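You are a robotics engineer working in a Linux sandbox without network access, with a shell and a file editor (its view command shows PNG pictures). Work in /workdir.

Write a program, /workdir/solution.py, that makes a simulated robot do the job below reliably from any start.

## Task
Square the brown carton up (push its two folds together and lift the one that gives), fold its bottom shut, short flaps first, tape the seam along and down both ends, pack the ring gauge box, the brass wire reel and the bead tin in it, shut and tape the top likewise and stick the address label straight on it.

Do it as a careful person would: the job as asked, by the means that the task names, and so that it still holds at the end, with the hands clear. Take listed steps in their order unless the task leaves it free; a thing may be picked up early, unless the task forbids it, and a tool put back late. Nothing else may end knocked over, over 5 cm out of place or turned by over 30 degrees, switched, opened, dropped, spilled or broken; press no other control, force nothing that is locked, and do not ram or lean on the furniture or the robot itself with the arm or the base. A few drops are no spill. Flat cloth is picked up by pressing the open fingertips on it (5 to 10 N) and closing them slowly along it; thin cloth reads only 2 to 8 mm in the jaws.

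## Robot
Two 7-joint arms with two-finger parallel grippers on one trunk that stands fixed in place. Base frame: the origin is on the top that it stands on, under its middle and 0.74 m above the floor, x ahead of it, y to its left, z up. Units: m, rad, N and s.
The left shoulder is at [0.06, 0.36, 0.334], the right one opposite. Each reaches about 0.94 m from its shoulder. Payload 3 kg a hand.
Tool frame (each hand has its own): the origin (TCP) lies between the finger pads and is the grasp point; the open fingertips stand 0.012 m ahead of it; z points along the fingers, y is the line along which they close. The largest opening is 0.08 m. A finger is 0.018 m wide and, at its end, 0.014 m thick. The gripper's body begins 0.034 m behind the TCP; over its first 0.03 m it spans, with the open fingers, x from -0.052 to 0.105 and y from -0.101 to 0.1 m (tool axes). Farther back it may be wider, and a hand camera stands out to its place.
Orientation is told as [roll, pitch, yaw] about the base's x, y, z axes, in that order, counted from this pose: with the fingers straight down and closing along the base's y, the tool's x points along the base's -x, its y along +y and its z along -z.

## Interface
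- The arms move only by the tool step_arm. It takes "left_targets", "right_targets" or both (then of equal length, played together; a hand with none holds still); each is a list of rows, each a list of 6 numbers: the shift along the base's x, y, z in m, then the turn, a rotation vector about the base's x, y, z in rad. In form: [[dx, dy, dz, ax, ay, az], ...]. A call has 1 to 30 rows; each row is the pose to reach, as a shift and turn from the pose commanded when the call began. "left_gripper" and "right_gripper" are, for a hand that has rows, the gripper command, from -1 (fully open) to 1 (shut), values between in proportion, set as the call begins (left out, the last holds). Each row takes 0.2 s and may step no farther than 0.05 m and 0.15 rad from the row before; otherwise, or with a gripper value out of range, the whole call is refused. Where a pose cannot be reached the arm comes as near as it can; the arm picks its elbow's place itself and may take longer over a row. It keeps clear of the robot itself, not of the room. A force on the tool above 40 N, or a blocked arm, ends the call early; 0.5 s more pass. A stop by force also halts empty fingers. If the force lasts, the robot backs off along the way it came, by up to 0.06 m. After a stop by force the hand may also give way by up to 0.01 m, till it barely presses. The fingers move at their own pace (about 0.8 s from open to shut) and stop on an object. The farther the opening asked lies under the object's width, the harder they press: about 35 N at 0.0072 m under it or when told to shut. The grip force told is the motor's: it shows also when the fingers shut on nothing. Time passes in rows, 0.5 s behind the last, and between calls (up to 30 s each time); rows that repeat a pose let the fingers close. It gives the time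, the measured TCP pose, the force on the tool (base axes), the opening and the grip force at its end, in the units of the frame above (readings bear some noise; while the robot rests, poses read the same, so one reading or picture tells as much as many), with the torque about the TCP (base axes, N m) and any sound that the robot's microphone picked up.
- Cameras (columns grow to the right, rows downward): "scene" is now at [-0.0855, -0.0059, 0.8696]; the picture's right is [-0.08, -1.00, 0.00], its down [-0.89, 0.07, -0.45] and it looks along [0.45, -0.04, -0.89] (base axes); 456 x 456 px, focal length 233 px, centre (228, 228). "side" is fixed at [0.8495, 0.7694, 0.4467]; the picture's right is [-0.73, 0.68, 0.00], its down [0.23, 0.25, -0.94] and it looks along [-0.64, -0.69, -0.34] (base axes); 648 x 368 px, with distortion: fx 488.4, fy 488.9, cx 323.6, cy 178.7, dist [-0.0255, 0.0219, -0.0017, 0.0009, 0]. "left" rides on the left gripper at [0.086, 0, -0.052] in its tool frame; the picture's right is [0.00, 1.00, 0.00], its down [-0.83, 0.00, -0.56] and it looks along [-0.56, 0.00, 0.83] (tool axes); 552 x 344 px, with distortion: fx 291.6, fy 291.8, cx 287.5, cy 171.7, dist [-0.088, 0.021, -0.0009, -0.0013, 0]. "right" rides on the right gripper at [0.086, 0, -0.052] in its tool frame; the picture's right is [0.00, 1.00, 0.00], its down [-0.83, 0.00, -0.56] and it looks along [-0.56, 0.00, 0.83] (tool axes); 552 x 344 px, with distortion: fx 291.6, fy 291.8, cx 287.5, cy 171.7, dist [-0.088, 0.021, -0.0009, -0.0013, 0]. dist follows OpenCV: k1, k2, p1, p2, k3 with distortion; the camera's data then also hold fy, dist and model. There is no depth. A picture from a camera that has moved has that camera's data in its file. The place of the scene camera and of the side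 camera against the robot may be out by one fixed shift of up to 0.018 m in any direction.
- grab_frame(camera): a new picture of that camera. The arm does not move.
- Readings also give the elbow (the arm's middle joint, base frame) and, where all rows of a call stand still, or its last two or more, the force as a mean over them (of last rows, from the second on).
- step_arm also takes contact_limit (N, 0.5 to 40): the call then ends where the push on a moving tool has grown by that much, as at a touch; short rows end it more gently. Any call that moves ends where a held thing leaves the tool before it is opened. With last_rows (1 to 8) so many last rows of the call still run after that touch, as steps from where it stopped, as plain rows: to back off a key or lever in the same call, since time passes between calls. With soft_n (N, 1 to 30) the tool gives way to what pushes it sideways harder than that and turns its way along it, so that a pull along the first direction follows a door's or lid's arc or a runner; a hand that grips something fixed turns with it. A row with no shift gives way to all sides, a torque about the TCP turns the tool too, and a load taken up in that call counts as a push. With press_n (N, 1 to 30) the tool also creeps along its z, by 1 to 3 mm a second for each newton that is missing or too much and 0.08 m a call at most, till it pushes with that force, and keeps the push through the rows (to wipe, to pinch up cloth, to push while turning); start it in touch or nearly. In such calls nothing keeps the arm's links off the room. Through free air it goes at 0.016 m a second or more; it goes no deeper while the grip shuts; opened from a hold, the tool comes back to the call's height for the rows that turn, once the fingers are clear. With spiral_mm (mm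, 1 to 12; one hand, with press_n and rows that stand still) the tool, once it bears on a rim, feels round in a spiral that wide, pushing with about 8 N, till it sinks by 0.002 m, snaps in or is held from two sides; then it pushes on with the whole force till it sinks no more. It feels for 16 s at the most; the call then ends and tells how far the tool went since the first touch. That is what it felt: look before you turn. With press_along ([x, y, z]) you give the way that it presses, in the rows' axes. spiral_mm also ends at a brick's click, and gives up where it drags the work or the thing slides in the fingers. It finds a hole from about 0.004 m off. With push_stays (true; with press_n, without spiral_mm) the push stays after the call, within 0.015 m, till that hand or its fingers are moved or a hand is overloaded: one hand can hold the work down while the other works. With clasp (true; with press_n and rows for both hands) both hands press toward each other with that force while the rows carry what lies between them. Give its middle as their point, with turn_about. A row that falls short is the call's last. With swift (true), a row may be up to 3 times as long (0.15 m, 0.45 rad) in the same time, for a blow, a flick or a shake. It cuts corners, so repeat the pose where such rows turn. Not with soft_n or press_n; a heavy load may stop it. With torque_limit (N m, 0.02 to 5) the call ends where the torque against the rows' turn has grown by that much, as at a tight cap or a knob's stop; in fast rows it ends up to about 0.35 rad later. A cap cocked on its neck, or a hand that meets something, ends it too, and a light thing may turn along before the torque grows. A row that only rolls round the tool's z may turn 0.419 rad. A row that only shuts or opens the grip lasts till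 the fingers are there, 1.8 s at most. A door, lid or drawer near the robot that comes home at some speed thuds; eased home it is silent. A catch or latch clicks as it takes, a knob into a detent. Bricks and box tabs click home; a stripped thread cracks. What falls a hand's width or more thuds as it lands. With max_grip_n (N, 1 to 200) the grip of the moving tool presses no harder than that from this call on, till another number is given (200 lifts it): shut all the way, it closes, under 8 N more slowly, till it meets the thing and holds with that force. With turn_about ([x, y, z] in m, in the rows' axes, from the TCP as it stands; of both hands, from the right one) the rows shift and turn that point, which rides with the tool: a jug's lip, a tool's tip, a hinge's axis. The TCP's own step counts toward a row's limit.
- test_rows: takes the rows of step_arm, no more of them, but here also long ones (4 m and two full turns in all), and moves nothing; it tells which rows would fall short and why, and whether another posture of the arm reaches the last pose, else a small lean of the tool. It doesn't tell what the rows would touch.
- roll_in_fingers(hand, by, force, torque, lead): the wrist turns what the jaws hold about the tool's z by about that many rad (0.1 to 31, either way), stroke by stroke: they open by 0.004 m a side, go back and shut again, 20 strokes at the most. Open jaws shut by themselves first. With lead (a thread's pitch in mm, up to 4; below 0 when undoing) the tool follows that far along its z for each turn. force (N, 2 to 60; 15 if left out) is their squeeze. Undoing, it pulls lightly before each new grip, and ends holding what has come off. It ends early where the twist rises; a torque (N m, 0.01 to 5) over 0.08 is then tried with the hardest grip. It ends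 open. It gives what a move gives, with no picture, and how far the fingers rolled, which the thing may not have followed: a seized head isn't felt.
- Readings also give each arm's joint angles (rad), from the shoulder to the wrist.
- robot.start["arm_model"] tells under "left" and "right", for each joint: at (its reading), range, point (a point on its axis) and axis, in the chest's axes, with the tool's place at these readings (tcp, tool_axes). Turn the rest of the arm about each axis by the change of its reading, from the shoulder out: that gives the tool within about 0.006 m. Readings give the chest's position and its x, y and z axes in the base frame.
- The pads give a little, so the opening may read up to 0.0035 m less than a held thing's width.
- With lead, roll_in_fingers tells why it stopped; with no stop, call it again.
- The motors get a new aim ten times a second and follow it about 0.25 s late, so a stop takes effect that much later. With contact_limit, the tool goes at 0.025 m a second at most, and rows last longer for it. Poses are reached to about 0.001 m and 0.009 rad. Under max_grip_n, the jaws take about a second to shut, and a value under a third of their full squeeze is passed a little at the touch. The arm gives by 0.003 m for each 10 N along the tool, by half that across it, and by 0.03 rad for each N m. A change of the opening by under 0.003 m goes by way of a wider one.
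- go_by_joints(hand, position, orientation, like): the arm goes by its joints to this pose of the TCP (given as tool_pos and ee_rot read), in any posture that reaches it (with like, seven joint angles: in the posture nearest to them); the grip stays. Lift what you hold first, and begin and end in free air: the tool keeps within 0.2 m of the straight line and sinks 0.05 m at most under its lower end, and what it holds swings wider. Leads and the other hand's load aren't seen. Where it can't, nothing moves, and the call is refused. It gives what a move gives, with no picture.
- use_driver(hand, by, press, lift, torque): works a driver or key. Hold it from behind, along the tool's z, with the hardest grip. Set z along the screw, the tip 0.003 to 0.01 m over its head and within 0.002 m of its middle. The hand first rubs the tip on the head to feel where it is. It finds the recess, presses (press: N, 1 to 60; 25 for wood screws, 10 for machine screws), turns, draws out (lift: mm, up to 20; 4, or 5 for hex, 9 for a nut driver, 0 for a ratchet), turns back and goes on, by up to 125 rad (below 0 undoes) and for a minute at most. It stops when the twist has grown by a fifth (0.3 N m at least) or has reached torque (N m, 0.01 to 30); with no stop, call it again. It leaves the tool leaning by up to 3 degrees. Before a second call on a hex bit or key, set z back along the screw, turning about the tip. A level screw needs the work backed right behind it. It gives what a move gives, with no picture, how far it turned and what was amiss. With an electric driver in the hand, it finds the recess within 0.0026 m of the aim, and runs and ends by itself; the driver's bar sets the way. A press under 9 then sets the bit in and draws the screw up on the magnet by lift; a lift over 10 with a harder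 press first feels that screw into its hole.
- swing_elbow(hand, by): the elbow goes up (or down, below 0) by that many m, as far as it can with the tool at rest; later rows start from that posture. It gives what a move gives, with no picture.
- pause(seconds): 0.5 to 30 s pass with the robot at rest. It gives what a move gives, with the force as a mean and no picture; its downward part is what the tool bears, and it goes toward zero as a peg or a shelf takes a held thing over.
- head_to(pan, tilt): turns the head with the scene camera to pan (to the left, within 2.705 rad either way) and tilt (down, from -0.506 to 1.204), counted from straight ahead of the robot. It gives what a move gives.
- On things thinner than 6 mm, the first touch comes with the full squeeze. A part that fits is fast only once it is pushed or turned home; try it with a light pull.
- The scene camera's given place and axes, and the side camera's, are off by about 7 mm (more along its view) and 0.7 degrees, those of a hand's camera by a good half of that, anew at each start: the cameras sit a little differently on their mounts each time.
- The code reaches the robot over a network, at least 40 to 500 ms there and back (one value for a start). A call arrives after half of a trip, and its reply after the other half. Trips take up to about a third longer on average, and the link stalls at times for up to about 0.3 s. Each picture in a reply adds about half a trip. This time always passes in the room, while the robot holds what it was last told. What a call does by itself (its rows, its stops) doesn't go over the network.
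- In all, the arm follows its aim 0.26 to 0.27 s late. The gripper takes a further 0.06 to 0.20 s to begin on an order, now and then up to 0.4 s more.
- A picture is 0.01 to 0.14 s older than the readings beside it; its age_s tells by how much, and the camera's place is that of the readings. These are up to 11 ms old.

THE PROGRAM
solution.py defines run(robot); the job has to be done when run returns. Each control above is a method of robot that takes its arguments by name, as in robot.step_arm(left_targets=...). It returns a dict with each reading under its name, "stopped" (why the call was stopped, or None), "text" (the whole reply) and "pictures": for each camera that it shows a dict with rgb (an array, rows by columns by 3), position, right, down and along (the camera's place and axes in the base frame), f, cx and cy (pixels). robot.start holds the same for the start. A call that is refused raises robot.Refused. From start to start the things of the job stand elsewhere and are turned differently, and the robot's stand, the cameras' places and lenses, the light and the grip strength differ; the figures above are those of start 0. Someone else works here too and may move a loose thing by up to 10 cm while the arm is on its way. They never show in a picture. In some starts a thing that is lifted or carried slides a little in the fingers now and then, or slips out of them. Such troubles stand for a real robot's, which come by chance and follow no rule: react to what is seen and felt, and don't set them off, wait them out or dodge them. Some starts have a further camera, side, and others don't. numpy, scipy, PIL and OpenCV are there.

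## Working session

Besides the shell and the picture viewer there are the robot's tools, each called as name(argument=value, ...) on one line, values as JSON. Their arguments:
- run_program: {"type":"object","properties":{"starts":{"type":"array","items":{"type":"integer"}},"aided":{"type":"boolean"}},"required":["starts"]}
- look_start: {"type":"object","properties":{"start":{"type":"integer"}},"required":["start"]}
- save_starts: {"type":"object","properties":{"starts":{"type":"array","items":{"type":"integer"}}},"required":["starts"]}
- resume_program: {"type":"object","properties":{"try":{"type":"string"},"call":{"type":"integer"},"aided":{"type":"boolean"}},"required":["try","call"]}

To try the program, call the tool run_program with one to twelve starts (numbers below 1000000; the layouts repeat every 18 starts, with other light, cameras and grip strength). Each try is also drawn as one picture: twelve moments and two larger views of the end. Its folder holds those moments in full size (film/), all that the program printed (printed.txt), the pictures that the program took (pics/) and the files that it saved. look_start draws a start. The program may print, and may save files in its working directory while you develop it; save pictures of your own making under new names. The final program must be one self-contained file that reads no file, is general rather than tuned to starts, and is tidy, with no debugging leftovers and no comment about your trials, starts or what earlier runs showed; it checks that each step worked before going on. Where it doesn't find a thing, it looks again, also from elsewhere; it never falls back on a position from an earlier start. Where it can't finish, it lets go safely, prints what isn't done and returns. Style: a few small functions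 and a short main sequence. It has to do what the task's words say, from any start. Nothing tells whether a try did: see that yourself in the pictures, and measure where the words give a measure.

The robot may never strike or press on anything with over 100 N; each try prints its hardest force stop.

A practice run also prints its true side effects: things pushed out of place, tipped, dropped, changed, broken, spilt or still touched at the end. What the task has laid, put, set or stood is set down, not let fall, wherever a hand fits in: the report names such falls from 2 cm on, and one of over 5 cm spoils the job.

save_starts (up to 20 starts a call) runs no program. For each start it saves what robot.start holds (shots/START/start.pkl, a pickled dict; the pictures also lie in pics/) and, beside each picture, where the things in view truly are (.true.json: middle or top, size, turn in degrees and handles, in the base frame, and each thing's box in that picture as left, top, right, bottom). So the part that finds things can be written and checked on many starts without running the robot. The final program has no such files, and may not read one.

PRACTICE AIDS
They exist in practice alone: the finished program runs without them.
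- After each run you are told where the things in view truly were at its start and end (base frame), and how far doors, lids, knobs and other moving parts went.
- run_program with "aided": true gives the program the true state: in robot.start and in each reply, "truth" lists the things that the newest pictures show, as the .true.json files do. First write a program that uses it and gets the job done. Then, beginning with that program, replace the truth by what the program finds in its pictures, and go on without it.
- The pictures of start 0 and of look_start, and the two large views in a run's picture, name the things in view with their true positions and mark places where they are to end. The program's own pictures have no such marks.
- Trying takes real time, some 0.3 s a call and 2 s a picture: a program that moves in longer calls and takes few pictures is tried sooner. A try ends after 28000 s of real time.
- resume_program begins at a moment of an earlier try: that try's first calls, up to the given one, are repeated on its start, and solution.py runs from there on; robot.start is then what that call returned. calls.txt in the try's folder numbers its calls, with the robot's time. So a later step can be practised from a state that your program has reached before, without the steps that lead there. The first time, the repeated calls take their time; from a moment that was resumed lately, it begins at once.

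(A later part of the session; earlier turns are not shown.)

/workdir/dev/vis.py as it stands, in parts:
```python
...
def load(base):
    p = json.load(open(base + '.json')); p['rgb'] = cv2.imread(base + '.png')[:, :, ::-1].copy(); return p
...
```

```bash
cd /workdir; cat src/60_pack.py src/70_label.py src/80_exp.py src/90_main.py; cat dev/aid.py dev/mk.py dev/pk.py dev/vis.py
```

```text
# ---------------------------------------------------------------- packing
# The hand fits only into the carton's middle, so the box goes on the floor there and the round things on the box.

PLACES = {'ring gauge box': (0.033, 0.047, 19), 'bead tin': (0.046, 0.059, 20), 'brass wire reel': (-0.007, 0.057, 7)}


def clearance(pose, opening, obstacles):
    """How near the hand comes to boxes, each given by its frame and its size."""
    fingers = [(x, side * (opening / 2 + y), z) for x in (-0.009, 0.009) for side in (1, -1)
               for y, z in ((0, 0.012), (0.014, 0.012), (0.025, -0.01))]
    body = [(x, y, z) for x in (-0.025, 0.025) for y in np.linspace(-0.1, 0.1, 5) for z in (-0.034, -0.1)]
    points = np.c_[fingers + body + [(-0.053, 0, -0.046), (0.096, 0, -0.045), (0.11, 0, -0.066)], np.ones(35)]
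    return min(np.linalg.norm(np.maximum(np.abs(points @ (inv(frame) @ pose).T)[:, :3] - np.divide(size, 2), 0), axis=1).min()
               for frame, size in obstacles)


def elbow_room(hand, pose):
    """The distance of the arm's wrist from its shoulder; the arm cannot fold to less than 0.22."""
    away = place(backed(pose, 0.207)) - SHOULDER[hand]
    level = away * [1, 1, 0] - pose[:3, 2] * (away[:2] @ pose[:2, 2])
    return np.linalg.norm(away - 0.088 * level / np.linalg.norm(level))


def grip_on(rig, name):
    """The best way to take a thing: clear of its neighbours, within reach, and leaned as it will be set down."""
    item, (length, width, height) = rig.things[name], ITEMS[name]
    obstacles = [(frame, ITEMS[other]) for other, frame in rig.things.items() if other != name]
    obstacles += [(rig.box, (WIDE + 0.01, LONG + 0.01, 0.37)), (rig.label, (0.13, 0.11, 0.01))]
    turns = range(-90, 150, 15) if length == width else [(heading(item) + 90) % 180 - 90 + half for half in (0, 180)]
    grips = [(at(*place(item)[:2], 0.004 + height) @ rz(turn) @ tool((width - length) * 0.3, pitch=pitch), turn, pitch)
             for turn in turns for pitch in (8, 14, 20, 26, 32, 38)]

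    def merit(choice):
        pose, turn, pitch = choice
        room = min(clearance(way, width + 0.016, obstacles) for way in (pose, backed(pose, 0.05)))
        return min(room, 0.012) + 0.3 * min(elbow_room('right', pose), 0.27) - abs(pitch - PLACES[name][2]) / 5e3 - abs(turn - 60) / 5e4
    return max(grips, key=merit)[0]


def pick(rig, name):
    width = ITEMS[name][1]
    for _ in range(5):
        rig.go('right', viewpoint((0.26, -0.17, 0), 0.4, pitch=10), grip=OPEN)
        see_items(rig)
        grip = grip_on(rig, name)
        rig.go('right', at(0.04, 0, 0.12) @ backed(grip, 0.08), backed(grip, 0.08))
        before = rig.things[name]
        see_items(rig)
        if apart(before, rig.things[name])[0] > 0.015:
            continue
        grip = grip_on(rig, name)
        rig.go('right', backed(grip, 0.04), grip=width + 0.016)
        if rig.go('right', grip, step=0.004, contact_limit=5) and abs(rig.grip('right', 0) - width) < 0.006:
            rig.go('right', backed(grip, 0.04), at(0.05, 0, 0.17) @ backed(grip, 0.04))
            return
        rig.grip('right', width + 0.02)
        rig.go('right', backed(rig.pose('right'), 0.08))
    raise Trouble(f'the {name} is not in the fingers')


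def stow(rig, name):
    """Lowers the held thing into the carton; the hand just fits between its ends."""
    x, z, pitch = PLACES[name]

    def inside(height):
        return rig.box @ at(x, -0.003, height) @ rx(-3) @ rz(180) @ tool(pitch=pitch)

    rig.go('right', inside(0.24), inside(0.17))
    require(rig.go('right', inside(z + 0.02), step=0.005, contact_limit=6), 'the hand does not go into the carton')
    rig.go('right', inside(z), step=0.002, contact_limit=3)
    rig.grip('right', ITEMS[name][1] + 0.014)
    peek(rig, name, ('right',))
    rig.go('right', inside(0.17), inside(0.24), step=0.02)
    del rig.things[name]


def pack(rig):
    rig.things = {}
    look_at_carton(rig, RIM_UPRIGHT, (75, 0))
    rig.label = see_label(rig)
    rig.park('left')
    for name in ITEMS:
        pick(rig, name)
        stow(rig, name)
    look_at_carton(rig, RIM_UPRIGHT, (75, 0))
    rig.park('left', 'right')


# ---------------------------------------------------------------- the label
# Its frame lies in its middle, with x toward the end that stands out of the feeder.

def on_label(label, x, z):
    """The right hand, pinching the label's end."""
    return label @ tool(x, 0, z, pitch=50, yaw=90) @ ry(35)


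def take_label(rig):
    rig.go('right', viewpoint((0.1, -0.14, 0.075), 0.3, pitch=35), grip=OPEN)
    label = see_label(rig)
    rig.go('right', on_label(label, 0.15, 0.11), on_label(label, 0.09, 0.014), grip=0.04)
    rig.go('right', on_label(label, 0.049, 0.014), step=0.008)
    rig.grip('right', 0)
    rig.go('right', on_label(label, 0.055, 0.03), on_label(label, 0.075, 0.06), step=0.004)
    rig.go('right', on_label(label, 0.12, 0.16), step=0.02)


def stick_label(rig):
    top = RIM_UPRIGHT
    box = look_at_carton(rig, RIM_UPRIGHT, (90, 90))
    goal = box @ at(-0.033, -0.02, top) @ rz(-90)
    view = viewpoint(place(goal), 0.3, roll=-40, pitch=25)
    rig.go('left', view, grip=0)
    take_label(rig)
    rig.go('right', on_label(goal, 0.05, 0.16), on_label(goal, 0.016, 0.1), step=0.02, swing=5)
    lookat(rig, 'a')
    rig.go('right', on_label(goal, 0.016, 0.087), on_label(goal, 0.032, 0.065), step=0.004)
    lookat(rig, 'b')
    rig.go('right', on_label(goal, 0.042, 0.045), step=0.004)
    lookat(rig, 'c')

    def press(x, z):
        return goal @ touching((x, 0, z), Z, tool(pitch=-12, roll=-28))
    rig.go('left', press(-0.045, 0.08), press(-0.045, 0.01))
    for x in (-0.045,):
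        rig.go('left', press(x, 0.008), press(x, 0.003))
        rig.go('left', *[None] * 8, press_n=10, press_along=[0, 0, -1], push_stays=True)
    lookat(rig, 'd')
    rig.grip('right', 0.01)
    lookat(rig, 'e')
    rig.go('right', on_label(goal, 0.075, 0.04), step=0.003)
    lookat(rig, 'f')
    rig.go('right', viewpoint(place(goal), 0.33, roll=50, pitch=15))
    lookat(rig, 'g')
    last = -0.045
    for x in (-0.025, -0.005, 0.015, 0.032, 0.048):
        rig.go('left', press(last, 0.012), press(x, 0.012), press(x, 0.003))
        rig.go('left', *[None] * 8, press_n=10, press_along=[0, 0, -1])
        last = x
    rig.go('left', press(last, 0.05), view)
    lookat(rig, 'h')
    rig.park('left', 'right')


def lookat(rig, tag):
    T = truth(rig, ('left', 'right', 'side'))
    t = T.get('address label'); box = rig.box
    print(tag, rig.robot.n, t and (place(inv(box) @ at(*t['centre'])), t['yaw'] - heading(box), t['tilt'], t['foot_top_z']), rig.opening('right'), rig.force('right'), rig.force('left'))


def collect(rig):
    k = int(__import__('os').getcwd().split('start')[-1]) % 18
    rig.move(*[[viewpoint((0.22, 0.27 * side, 0), 0.5, pitch=15)] for side in (1, -1)], grip=OPEN)
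    truth(rig, ('left', 'right', 'scene'))
    if k in (3, 4):
        rig.move([viewpoint((0.1, 0.15, 0), 0.42, pitch=30)], [viewpoint((0.2, -0.55, 0), 0.4, pitch=20, roll=10)])
        truth(rig, ('left', 'right'))
        rig.move([viewpoint((0.45, 0.25, 0), 0.5)], [viewpoint((0.15, -0.18, 0), 0.4, pitch=25)])
        truth(rig, ('left', 'right'))
    elif k == 5:
        rig.move([viewpoint((0.1, 0.15, 0), 0.45, pitch=30)], [viewpoint((0.35, -0.25, 0), 0.5)])
        truth(rig, ('left', 'right'))
        rig.move([viewpoint((0.0, 0.55, 0), 0.55, pitch=25, roll=-25)], [viewpoint((0.3, -0.02, 0), 0.4, pitch=10)])
        truth(rig, ('left', 'right'))
    else:
        rig.move([viewpoint((0.2, 0.55, 0), 0.38, pitch=15, roll=-10)], [viewpoint((0.26, -0.17, 0), 0.4, pitch=10)])
        truth(rig, ('left', 'right'))
        rig.move([viewpoint((0.27, 0.22, 0), 0.4, pitch=10)], [viewpoint((0.08, -0.14, 0.075), 0.3, pitch=35)])
        truth(rig, ('left', 'right'))


STEPS = [survey, square_up, shut_bottom, turn_over, pack, shut_top, stick_label, collect]
"""dev hook: logging, phases, truth"""
import numpy as np, pickle, json, traceback, cv2, os, time
np.set_printoptions(precision=4, suppress=True, linewidth=200)
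class Spy:
    def __init__(s, robot, n0): s.r = robot; s.n = n0; s.start = robot.start; s.Refused = robot.Refused; s.truth = {}; s.tag = ''; s.last = robot.start; s.until = 0
    def __getattr__(s, name):
        def f(**k):
            try:
                if s.n < s.until:
                    n, nm, r = s.tape.pop(0); assert nm == name and n == s.n, f'replay mismatch at {s.n}: {nm} vs {name}'
                    if isinstance(r, str): raise s.Refused(r)
                else: r = getattr(s.r, name)(**k)
            except Exception as e:
                pickle.dump((s.n, name, str(e)), open('tape.pkl', 'ab')); open('log.txt', 'a').write(f'REFUSED {name} {e}\n'); raise
            pickle.dump((s.n, name, r), open('tape.pkl', 'ab'))
            s.n += 1
            if name == 'grab_frame':
                c = k['camera']; s.truth.update({t['name']: t for t in r.get('truth', [])})
                pickle.dump({'pic': r['pictures'][c], 'truth': r.get('truth'), 'state': {a: b for a, b in s.last.items() if a not in ('pictures', 'truth', 'arm_model')}}, open(f'p{s.n:03d}_{s.tag}_{c}.pkl', 'wb'))
                open('log.txt', 'a').write(f'[{s.n}] pic {c}\n')
            elif 'left_tool_pos' in r:
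                s.last = r
                hs = [h for h in ('left', 'right') if h + '_targets' in k or k.get('hand') == h] or ['left', 'right']
                ex = ' '.join(l.replace('hand out of reach, approached as far as the arm can','OOR')[:200] for l in r['text'].split('\n') if not l.startswith(('hardest press', 'left_', 'right_', 'time', 'chest', 'head pan', 'left joints allow', 'right joints allow', 'stops so far', 'stopped', 'truth')))
                why = (r['stopped'] or '').split(';')[0].replace('the force on the tool ', '').replace(' (the readings are from after the stop)', '')[:90]
                for h in hs:
                    g = lambda key, n: np.round(r[h + key], n).tolist()
                    open('log.txt', 'a').write(f"[{s.n}] {name[:2]}{len(k.get(h+'_targets',[]))} {h[0].upper()} p={g('_tool_pos',4)} F={g('_contact_force',1)} T={g('_torque',1)} o={r[h+'_opening']} q={g('_joint angles',1)} {why} {ex}\n".replace(', ', ' '))
            return r
        return f
def truth(rig, cams=('scene', 'left', 'right')):
    rig.robot.truth = {}
    for c in cams:
        if c in ('left', 'right', 'scene') or rig.has_side: rig.picture(c)
    return rig.robot.truth
def brief(T):
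    s = ' '.join(f"{n[13:].replace(' flap','').replace('bottom','b').replace('top','t').replace(' wall','W').replace(' ','')}={t['now']:.0f}" for n, t in sorted(T.items()) if 'now' in t)
    c = T.get('brown carton'); i = T.get('brown carton inside')
    s += ''.join(f" {n.split()[-1]}{T[n]['centre']}/{T[n]['yaw']:.0f}/{T[n]['tilt']}".replace(', ', ',') for n in ('ring gauge box', 'bead tin', 'brass wire reel', 'address label') if n in T and T[n]['centre'][1] > -0.03)
    return f"{s} {c and (c['centre'], c['yaw'], c['tilt'])} {i and (i['top'], i['yaw'])}"
def peek(rig, tag='', cams=('scene', 'side')):
    T = truth(rig, cams); m = f'   [{rig.robot.n}] {tag} {brief(T)}'; print(m); open('log.txt', 'a').write(m + '\n'); return T
def load_tape(path):
    f = open(path, 'rb'); out = []
    while True:
        try: out.append(pickle.load(f))
        except EOFError: return out
def wrap(G, first=None, last=None, mem=None, fake=(), until=0):
    at, rz = G['at'], G['rz']
    def see_edge(rig):
        truth(rig, ('left', 'right')); k = int(os.getcwd().split('start')[-1]) % 18
        return {9: .42, 6: .39, 11: .37, 16: .375, 12: .34, 13: .31}.get(k, .41)
    def see_flat(rig):
        c = peek(rig, 'flat', ('left',))['brown carton']
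        return at(*c['centre'][:2]) @ rz(c['yaw'] - 90) @ at(y=-0.105)
    def see_standing(rig, *a, **k):
        T = peek(rig, 'standing', ('left', 'right', 'scene', 'side'))
        th = [T[f'brown carton {w} wall']['now'] for w in ('left', 'right') if f'brown carton {w} wall' in T]; th = th[0] if th else 90
        i = T.get('brown carton inside'); c = T.get('brown carton')
        if i: P = at(*i['top'][:2]) @ rz((i['yaw'] % 180) - 90)
        else:
            P = at(*c['centre'][:2]) @ rz((c['yaw'] % 180) - 90); P = P @ at(-0.077 * np.sign(P[0, 3] - rig.spot[0, 3]))
        return P @ at(y=0.075 * np.cos(np.radians(th)))
    def see_gun(rig, *a):
        t = truth(rig, ('left',)).get('red tape gun', {'centre': [0.214, 0.54, 0.029], 'yaw': -170}); return at(*t['centre']) @ rz(t['yaw'] + 180) @ at(-0.142, 0.0435)
    def see_items(rig, *a):
        T = truth(rig, ('right',))
        rig.things.update({n: at(*T[n]['centre']) @ rz(T[n]['yaw']) for n in G['ITEMS'] if n in T and np.hypot(*(np.array(T[n]['centre'][:2]) - rig.box[:2, 3])) > 0.11})
    def see_label(rig, *a):
        t = truth(rig, ('right', 'scene', 'left'))['address label']; return at(*t['centre']) @ rz(t['yaw'] - 90)
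    for k, v in list(locals().items()):
        if k.startswith('see_') and (k not in G or k in fake): G[k] = v
    G['peek'] = peek; G['truth'] = truth
    def run(robot):
        m = pickle.load(open(mem, 'rb')) if mem else {'n': 0, 'vars': {}}
        spy = Spy(robot, m['n']); rig = G['Rig'](spy); rig.has_side = 'side' in robot.start.get('pictures', {}); rig.__dict__.update(m['vars'])
        if until:
            spy.until = until; spy.tape = [t for t in load_tape(os.path.dirname(mem) + '/tape.pkl') if t[0] >= m['n']]; rig.state = spy.last = m['state']
        rig.has_side = m['vars'].get('has_side', rig.has_side)
        steps = G['STEPS']; names = [f.__name__ for f in steps]
        try:
            for f in steps[names.index(first) if first else 0: names.index(last) + 1 if last else None]:
                pickle.dump({'n': spy.n, 'state': rig.state, 'vars': {k: v for k, v in rig.__dict__.items() if k not in ('robot', 'state')}}, open(f'mem_{f.__name__}.pkl', 'wb'))
                spy.tag = f.__name__; print(f'== {f.__name__} at call {spy.n}'); open('log.txt', 'a').write(f'== {f.__name__}\n'); f(rig)
            pickle.dump({'n': spy.n, 'state': rig.state, 'vars': {k: v for k, v in rig.__dict__.items() if k not in ('robot', 'state')}}, open('mem_end.pkl', 'wb')); print('== end at call', spy.n)
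        except Exception as e:
            print(f'FAILED at call {spy.n}:', repr(e)[:300], ' <- '.join(f'{f.name}:{f.lineno}' for f in traceback.extract_tb(e.__traceback__)[::-1][:5]))
        if last != 'collect': peek(rig, 'final')
    return run
"""mk.py [first last memrun memphase] -> solution.py with dev hook ; mk.py final -> plain"""
import sys,glob,pickle
a=sys.argv[1:]; src=''.join(open(f).read() for f in sorted(glob.glob('/workdir/src/*.py')))
if a[:1]!=['final']:
    until=max([int(x[1:]) for x in a if x[0]=='@'],default=0); a=[x for x in a if x[0]!='@']
    fake=tuple(x for x in a if x.startswith('see_')); a=[None if x=='-' else x for x in a if x not in fake]+[None]*4; mem=None
    if a[2]:
        d=glob.glob(f'/workdir/runs/{a[2]}_*')[0]; mem=f'{d}/mem_{a[3] or a[0]}.pkl'; print('resume',d.split('/')[-1],until or pickle.load(open(mem,'rb'))['n'])
    src+=f"\nimport sys; sys.path.insert(0,'/workdir/dev'); import aid\nrun=aid.wrap(globals(),{a[0]!r},{a[1]!r},{mem!r},{fake!r},{until})\n"
open('/workdir/solution.py','w').write(src); compile(src,'s','exec')
# pk.py cols scale files(.pkl/.png)... -> /tmp/m.png
import sys,cv2,numpy as np,os,pickle
def img(f): return pickle.load(open(f,'rb'))['pic']['rgb'][:,:,::-1].copy() if f.endswith('.pkl') else cv2.imread(f)
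def mont(ims,names,cols,sc):
    ims=[cv2.resize(i,None,fx=sc,fy=sc,interpolation=cv2.INTER_CUBIC if sc>1 else cv2.INTER_AREA) for i in ims]
    H=max(i.shape[0] for i in ims);W=max(i.shape[1] for i in ims); o=np.zeros((H*((len(ims)+cols-1)//cols),W*cols,3),np.uint8)
    for k,i in enumerate(ims):
        cv2.putText(i,names[k],(3,14),0,0.45,(0,255,0),1); o[k//cols*H:k//cols*H+i.shape[0],k%cols*W:k%cols*W+i.shape[1]]=i
    cv2.imwrite('/tmp/m.png',o)
if __name__=='__main__':
    fs=[f for f in sys.argv[3:] if os.path.exists(f)]; mont([img(f) for f in fs],[os.path.basename(f)[:-4] for f in fs],int(sys.argv[1]),float(sys.argv[2]))
import numpy as np, cv2, json
def load(base):
    p = json.load(open(base + '.json')); p['rgb'] = cv2.imread(base + '.png')[:, :, ::-1].copy(); return p
def project(pic, P):
    P = np.asarray(P, float); d = P - np.asarray(pic['position'])
    z = d @ np.asarray(pic['along']); z = np.where(z > 1e-3, z, np.nan)
    x, y = d @ np.asarray(pic['right']) / z, d @ np.asarray(pic['down']) / z
    k1, k2, p1, p2, k3 = pic['dist'] if 'dist' in pic else (0,) * 5
    r2 = x * x + y * y; k = 1 + r2 * (k1 + r2 * (k2 + r2 * k3))
    x, y = x * k + 2 * p1 * x * y + p2 * (r2 + 2 * x * x), y * k + p1 * (r2 + 2 * y * y) + 2 * p2 * x * y
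    return np.stack([pic['f'] * x + pic['cx'], pic.get('fy', pic['f']) * y + pic['cy']], -1)
def ortho(pic, x0, x1, y0, y1, z=0.0, res=0.002):
    """rows: x from x1 down to x0; columns: y from y1 down to y0"""
    xs, ys = np.meshgrid(np.arange(x1, x0, -res), np.arange(y1, y0, -res), indexing='ij')
    uv = np.nan_to_num(project(pic, np.stack([xs, ys, np.full_like(xs, z)], -1)), nan=-9).astype(np.float32)
    return cv2.remap(pic['rgb'], uv[..., 0] - .5, uv[..., 1] - .5, cv2.INTER_CUBIC)
def ray(pic, uv):
    K = np.array([[pic['f'], 0, pic['cx']], [0, pic.get('fy', pic['f']), pic['cy']], [0, 0, 1]])
    n = cv2.undistortPoints(np.asarray(uv, float).reshape(-1, 1, 2), K, np.asarray(pic.get('dist', [0] * 5), float)).reshape(-1, 2)
    return n[:, :1] * np.asarray(pic['right']) + n[:, 1:] * np.asarray(pic['down']) + np.asarray(pic['along'])
def onplane(pic, uv, z):
    r = ray(pic, uv); o = np.asarray(pic['position']); return o + r * ((z - o[2]) / r[:, 2])[:, None]
```

```bash
cd /workdir; python dev/pk.py 3 1 runs/040_start{18,19,24,27,29,30,31,34}/p002_collect_left.pkl; ls runs/040_start18; python - <<'E'
import pickle
d=pickle.load(open('/workdir/runs/040_start18/p002_collect_left.pkl','rb'))
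print({k:(v if k!='rgb' else v.shape) for k,v in d['pic'].items()})
for t in d['truth']: print(t)
E
```

```text
calls.txt
film
film.png
log.txt
mem_collect.pkl
mem_end.pkl
p002_collect_left.pkl
p003_collect_right.pkl
p004_collect_scene.pkl
p006_collect_left.pkl
p007_collect_right.pkl
p009_collect_left.pkl
p010_collect_right.pkl
pics
printed.txt
solution.py
tape.pkl
{'position': array([0.3489, 0.2704, 0.4834]), 'right': array([ 0.0011,  1.    , -0.0021]), 'down': array([ 0.9669, -0.0015, -0.2551]), 'along': array([-0.2551, -0.0018, -0.9669]), 'f': 291.6, 'cx': 287.5, 'cy': 171.7, 'fy': 291.8, 'dist': array([-0.088 ,  0.021 , -0.0009, -0.0013,  0.    ]), 'model': 'radial', 'age_s': 0.048, 'rgb': (344, 552, 3)}
{'name': 'ring gauge box', 'centre': [0.359, -0.137, 0.019], 'size': [0.085, 0.045, 0.03], 'yaw': -79.0, 'tilt': 0, 'foot_top_z': [0.004, 0.034]}
{'name': 'brown carton inside', 'top': [0.299, 0.135, 0.079], 'size': [0.198, 0.138], 'yaw': 90.0}
{'name': 'brass wire reel', 'centre': [0.268, -0.113, 0.017], 'size': [0.05, 0.05, 0.026], 'yaw': -79.0, 'tilt': 0, 'foot_top_z': [0.004, 0.03]}
{'name': 'bead tin', 'centre': [0.284, -0.197, 0.018], 'size': [0.047, 0.047, 0.028], 'yaw': -79.0, 'tilt': 0, 'foot_top_z': [0.004, 0.032]}
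{'name': 'address label', 'centre': [0.08, -0.13, 0.075], 'size': [0.076, 0.114, 0.0], 'yaw': 90.0, 'tilt': 0, 'foot_top_z': [0.075, 0.076]}
{'name': 'brown carton back bottom flap', 'centre': [0.343, 0.285, 0.011], 'handles': [[0.373, 0.319, 0.011]], 'moves': 'turns', 'axis': [0.0, 1.0, 0.0], 'pivot': [0.305, 0.285, 0.011], 'now': 0.0, 'shut_open': [90.0, 0.0]}
{'name': 'brown carton right bottom flap', 'centre': [0.339, 0.315, 0.004], 'handles': [[0.369, 0.291, 0.004]], 'moves': 'turns', 'axis': [0.0, -1.0, -0.03], 'pivot': [0.301, 0.315, 0.004], 'now': -0.0, 'shut_open': [90.0, 0.0]}
{'name': 'brown carton back wall', 'centre': [0.254, 0.285, 0.011], 'moves': 'turns', 'axis': [1.0, 0.0, 0.0], 'pivot': [0.254, 0.39, 0.009], 'now': 178.0, 'shut_open': [90.0, 0.0]}
{'name': 'brown carton right wall', 'centre': [0.254, 0.315, 0.004], 'moves': 'turns', 'axis': [1.0, 0.0, 0.0], 'pivot': [0.254, 0.24, 0.004], 'now': 2.0, 'shut_open': [90.0, 0.0]}
{'name': 'picking tray', 'centre': [0.315, -0.146, 0.006], 'size': [0.18, 0.18, 0.012], 'yaw': -79.0, 'tilt': 0, 'foot_top_z': [0.0, 0.012]}
{'name': 'brown carton front bottom flap', 'centre': [0.343, 0.135, 0.002], 'handles': [[0.373, 0.101, 0.002]], 'moves': 'turns', 'axis': [0.0, -1.0, 0.0], 'pivot': [0.305, 0.135, 0.002], 'now': 0.0, 'shut_open': [90.0, 0.0]}
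{'name': 'brown carton left bottom flap', 'centre': [0.339, 0.105, 0.008], 'handles': [[0.369, 0.129, 0.009]], 'moves': 'turns', 'axis': [0.0, 1.0, 0.03], 'pivot': [0.301, 0.105, 0.008], 'now': 0.0, 'shut_open': [90.0, 0.0]}
{'name': 'brown carton back top flap', 'centre': [0.165, 0.285, 0.011], 'handles': [[0.135, 0.285, 0.011]], 'moves': 'turns', 'axis': [0.0, -1.0, 0.0], 'pivot': [0.203, 0.285, 0.011], 'now': 0.0, 'shut_open': [90.0, 0.0]}
{'name': 'brown carton left wall', 'centre': [0.254, 0.105, 0.008], 'moves': 'turns', 'axis': [1.0, 0.0, 0.0], 'pivot': [0.254, 0.18, 0.009], 'now': 2.0, 'shut_open': [90.0, 0.0]}
{'name': 'brown carton right top flap', 'centre': [0.169, 0.315, 0.004], 'handles': [[0.139, 0.315, 0.004]], 'moves': 'turns', 'axis': [0.0, 1.0, 0.03], 'pivot': [0.207, 0.315, 0.004], 'now': -0.0, 'shut_open': [90.0, 0.0]}
```

View /tmp/m.png

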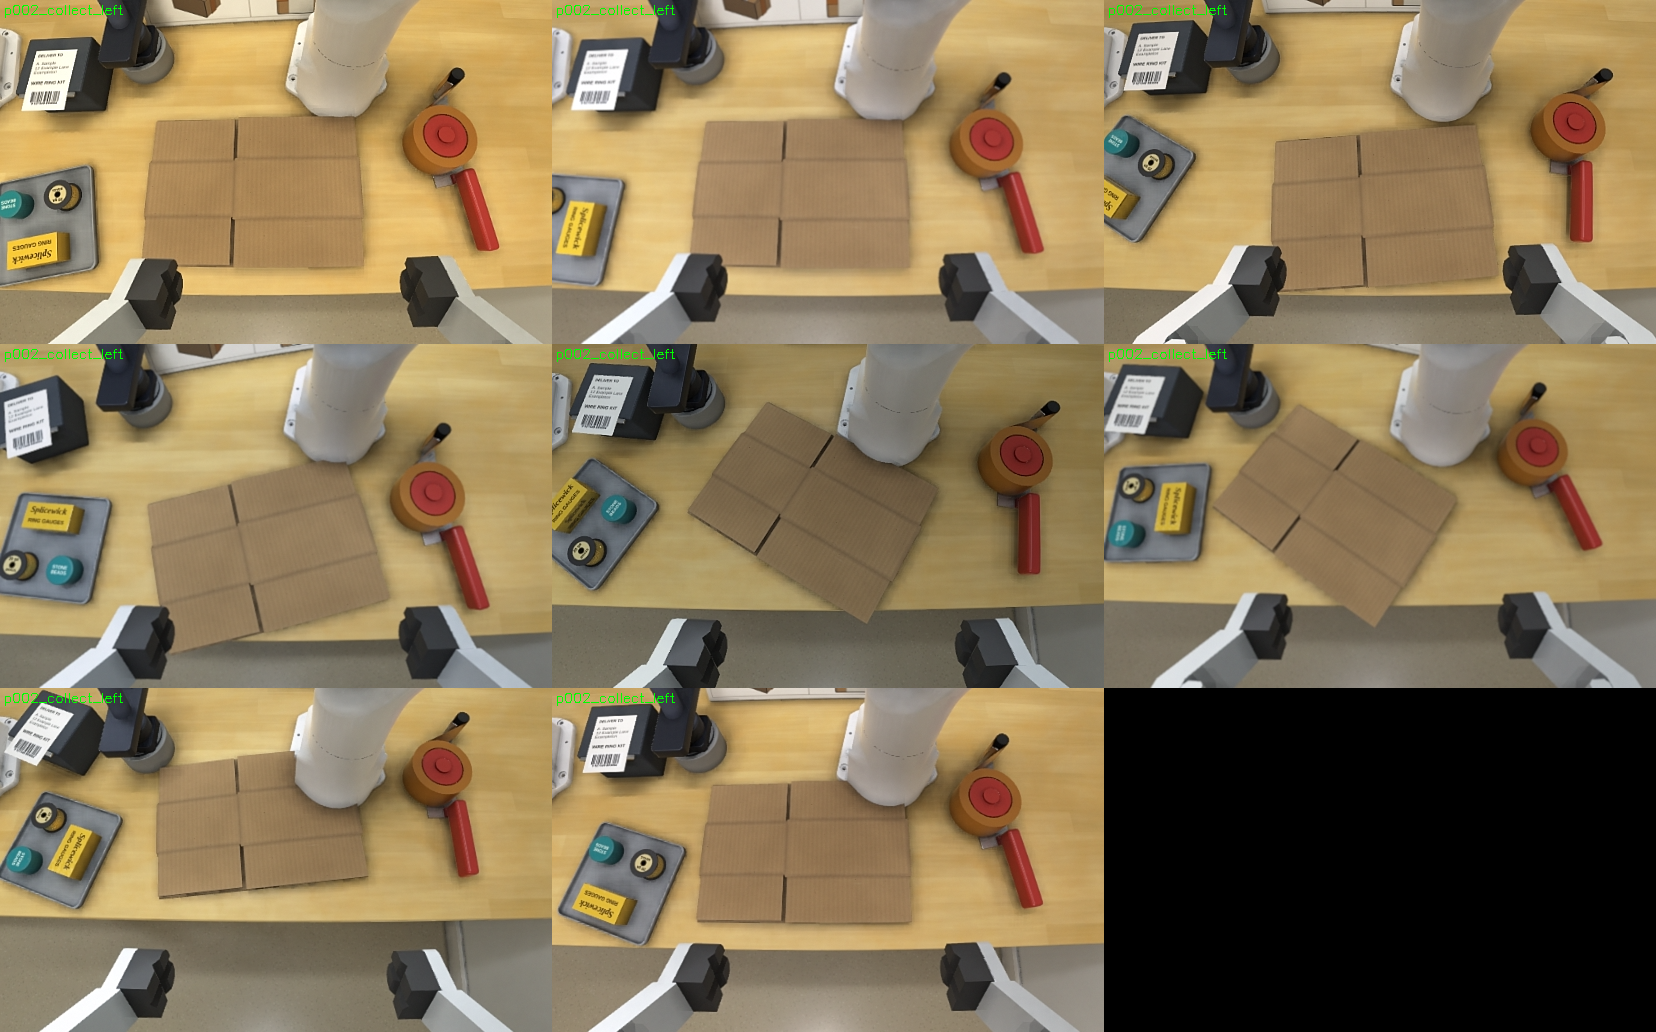

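```bash
cd /workdir; python dev/pk.py 3 1 runs/040_start{18,29,31}/p00{3,7}_collect_right.pkl runs/040_start{18,29,31}/p010_collect_right.pkl;
```

```text
(no output)
```

View /tmp/m.png

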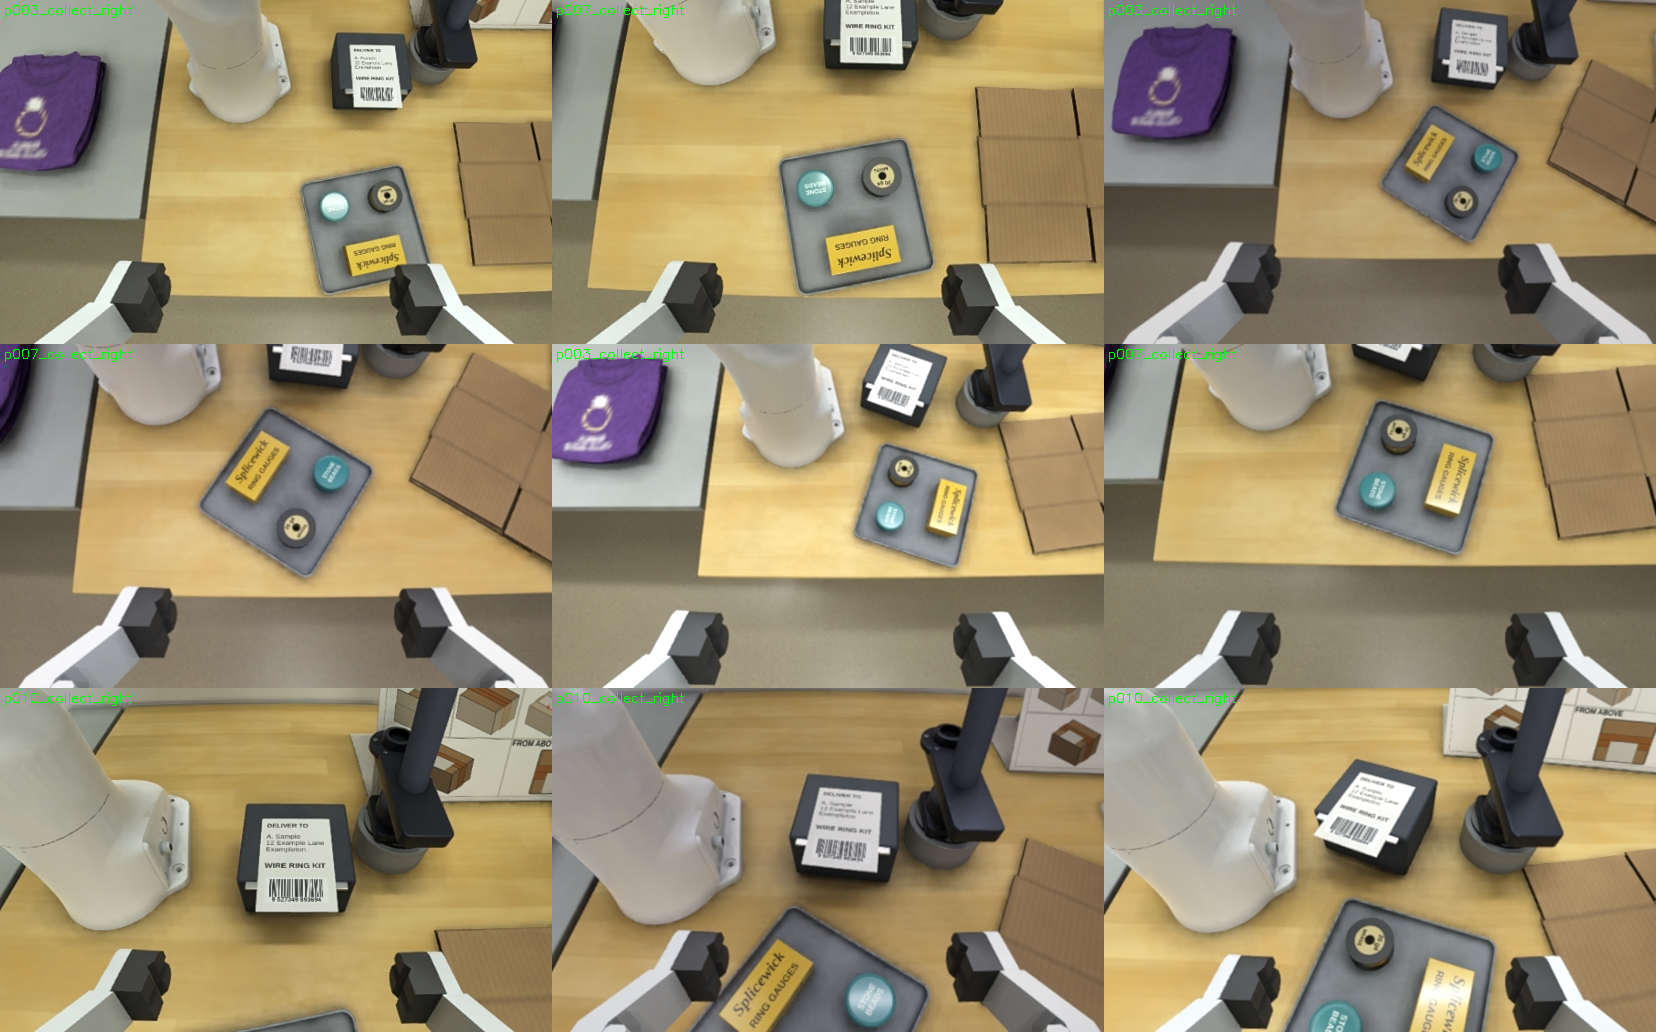

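```bash
cd /workdir; python dev/pk.py 3 1 runs/040_start21/p00{2,3,6,7,9}_collect_*.pkl runs/040_start21/p010_collect_*.pkl runs/040_start23/p00{2,3,6,7,9}_collect_*.pkl runs/040_start23/p010_collect_*.pkl;
```

```text
(no output)
```

View /tmp/m.png

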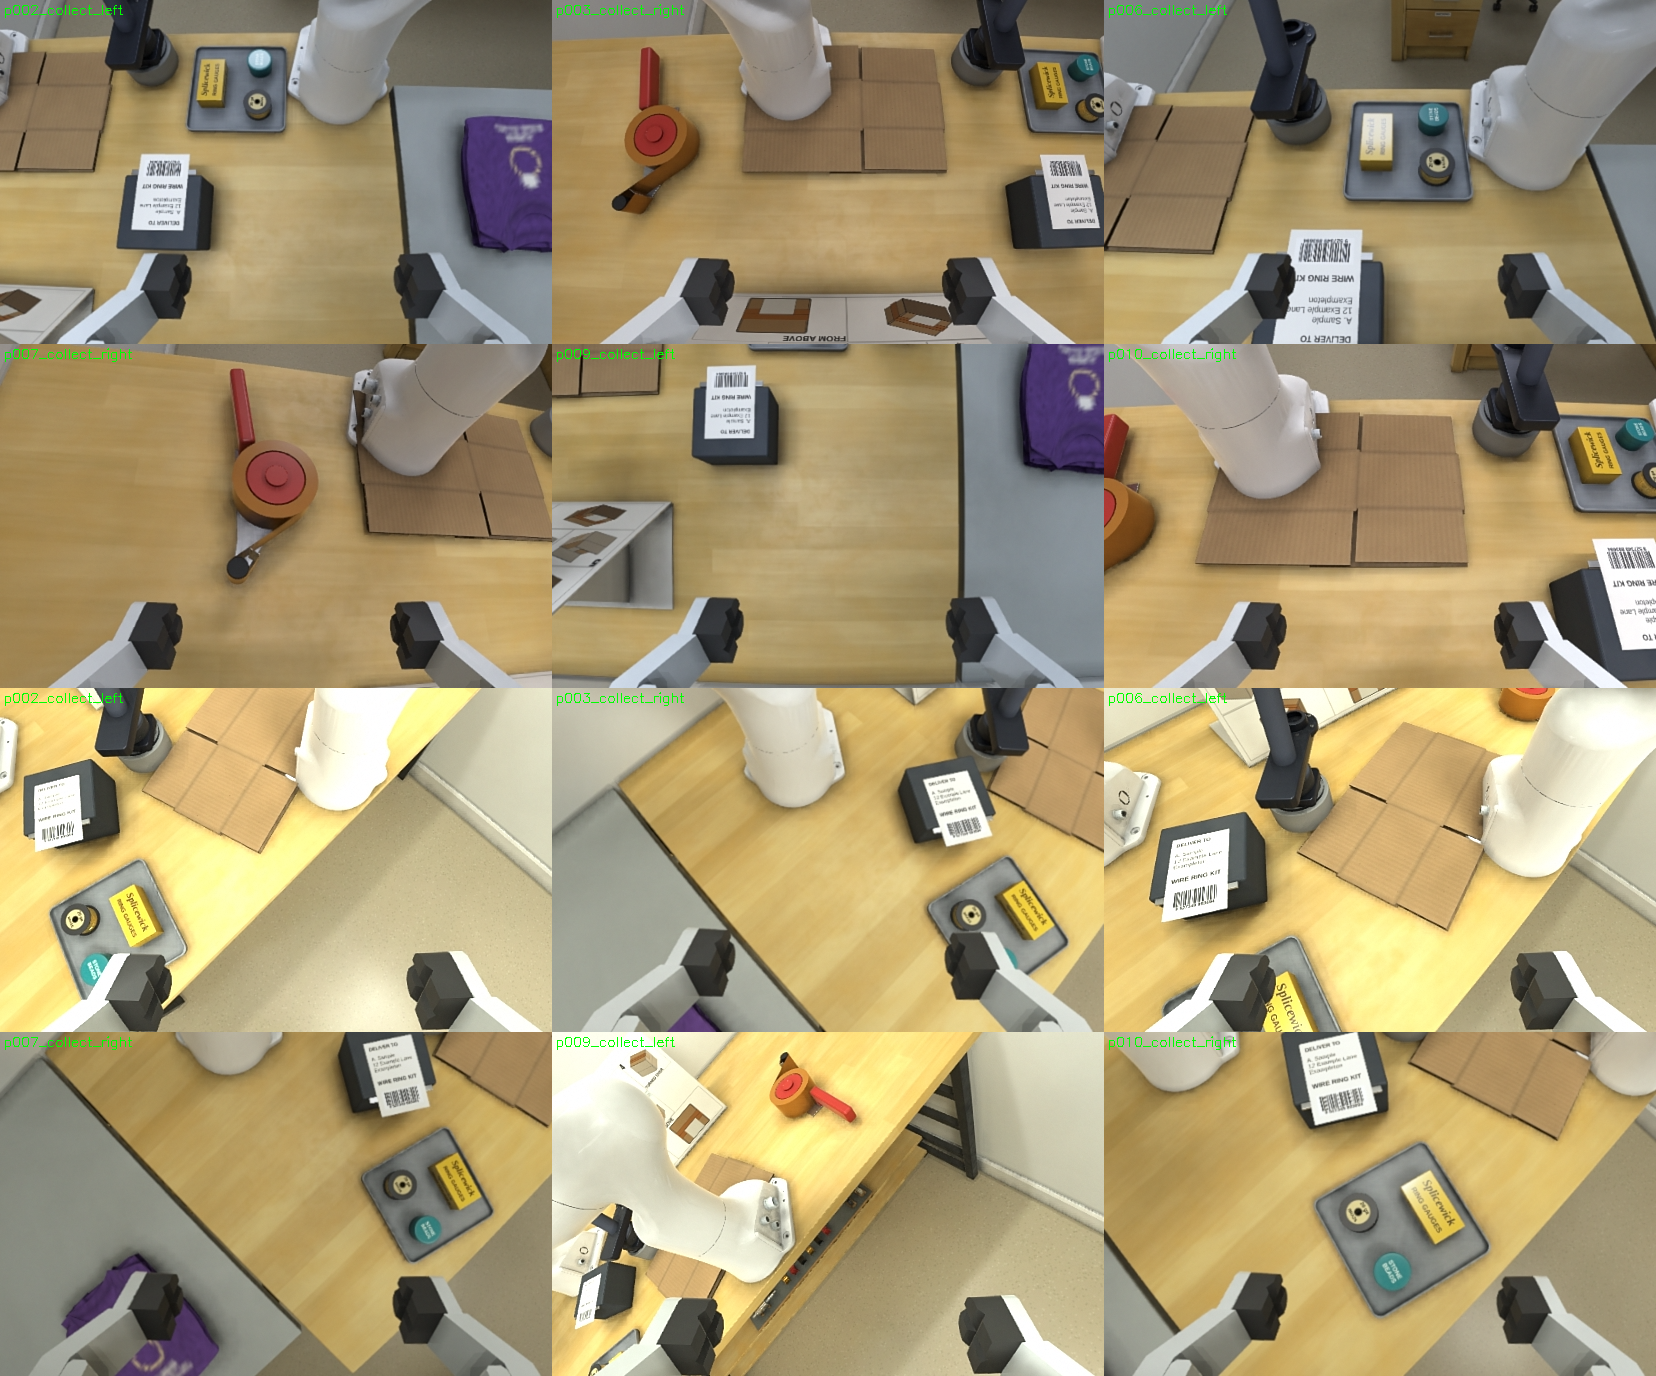

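```bash
cd /workdir; ls runs/033_start7/*.pkl runs/039_start7/*.pkl | xargs -n1 basename | tr '\n' ' '; grep -h standing runs/033_start7/printed.txt runs/039_start7/printed.txt | cut -c1-330
```

```text
mem_end.pkl mem_shut_bottom.pkl mem_turn_over.pkl p036_shut_bottom_left.pkl p037_shut_bottom_right.pkl p038_shut_bottom_scene.pkl p039_shut_bottom_side.pkl p060_shut_bottom_left.pkl p087_shut_bottom_scene.pkl p088_shut_bottom_side.pkl p098_turn_over_left.pkl p099_turn_over_right.pkl p100_turn_over_scene.pkl p101_turn_over_side.pkl p114_turn_over_scene.pkl p115_turn_over_side.pkl p124_turn_over_scene.pkl p125_turn_over_side.pkl p130_turn_over_scene.pkl p131_turn_over_side.pkl p139_turn_over_scene.pkl p140_turn_over_side.pkl tape.pkl mem_end.pkl mem_pack.pkl mem_shut_top.pkl mem_stick_label.pkl p140_pack_left.pkl p141_pack_right.pkl p142_pack_scene.pkl p143_pack_side.pkl p144_pack_right.pkl p145_pack_scene.pkl p146_pack_left.pkl p149_pack_right.pkl p151_pack_right.pkl p160_pack_right.pkl p164_pack_right.pkl p166_pack_right.pkl p176_pack_right.pkl p180_pack_right.pkl p182_pack_right.pkl p191_pack_right.pkl p194_pack_left.pkl p195_pack_right.pkl p196_pack_scene.pkl p197_pack_side.pkl p200_shut_top_left.pkl p201_shut_top_right.pkl p202_shut_top_scene.pkl p203_shut_top_side.pkl p225_shut_top_left.pkl p252_shut_top_scene.pkl p253_shut_top_side.pkl p264_stick_label_left.pkl p265_stick_label_right.pkl p266_stick_label_scene.pkl p267_stick_label_side.pkl p270_stick_label_right.pkl p271_stick_label_scene.pkl p272_stick_label_left.pkl p280_stick_label_left.pkl p281_stick_label_right.pkl p282_stick_label_side.pkl p284_stick_label_left.pkl p285_stick_label_right.pkl p286_stick_label_side.pkl p288_stick_label_left.pkl p289_stick_label_right.pkl p290_stick_label_side.pkl p294_stick_label_left.pkl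 p295_stick_label_right.pkl p296_stick_label_side.pkl p298_stick_label_left.pkl p299_stick_label_right.pkl p300_stick_label_side.pkl p302_stick_label_left.pkl p303_stick_label_right.pkl p304_stick_label_side.pkl p306_stick_label_left.pkl p307_stick_label_right.pkl p308_stick_label_side.pkl p320_stick_label_left.pkl p321_stick_label_right.pkl p322_stick_label_side.pkl p324_stick_label_scene.pkl p325_stick_label_side.pkl tape.pkl    [39] standing backb=0 backW=94 frontb=0 frontt=0 leftb=0 leftt=0 leftW=86 rightb=-0 rightt=-0 rightW=86 ([0.384, 0.114, 0.127], 78.0, 90) ([0.309, 0.13, 0.171], 78.0)
   [101] standing backb=90 backW=93 frontb=90 frontt=1 leftb=90 leftt=0 leftW=87 rightb=90 rightt=-0 rightW=87 ([0.379, 0.115, 0.127], 79.0, 90) ([0.303, 0.129, 0.171], 79.0)
   [143] standing backb=90 backt=-77 backW=93 frontt=0 leftb=90 leftt=0 leftW=87 rightb=90 rightt=-0 rightW=87 ([0.234, 0.15, 0.052], 78.0, 90) ([0.31, 0.134, 0.008], 78.0)
   [197] standing backb=90 backt=-77 backW=93 frontt=0 leftb=90 leftt=0 leftW=87 rightb=90 rightt=-0 rightW=87 box[0.326,0.13,0.019]/-14/0 tin[0.35,0.125,0.048]/18/0 reel[0.301,0.137,0.047]/-40/0 ([0.234, 0.15, 0.052], 78.0, 90) ([0.31, 0.134, 0.008], 78.0)
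   [203] standing backb=90 backt=-77 backW=93 frontt=0 leftb=90 leftt=0 leftW=87 rightb=90 rightt=-0 rightW=87 box[0.326,0.13,0.019]/-14/0 tin[0.35,0.125,0.048]/18/0 reel[0.301,0.137,0.047]/-40/0 ([0.234, 0.15, 0.052], 78.0, 90) ([0.31, 0.134, 0.008], 78.0)
   [267] standing backb=90 backt=90 backW=92 frontt=90 leftb=90 leftt=90 leftW=88 rightb=90 rightt=90 rightW=88 box[0.328,0.131,0.019]/-12/0 tin[0.352,0.127,0.048]/20/0 reel[0.303,0.137,0.047]/-38/0 ([0.236, 0.148, 0.052], 80.0, 90) ([0.312, 0.135, 0.008], 80.0)
```

```bash
cd /workdir; python dev/pk.py 3 1 runs/033_start7/p0{36,37,98,99}*.pkl runs/039_start7/p{140,141,200,201,264,265,320,321}*.pkl
```

```text
(no output)
```

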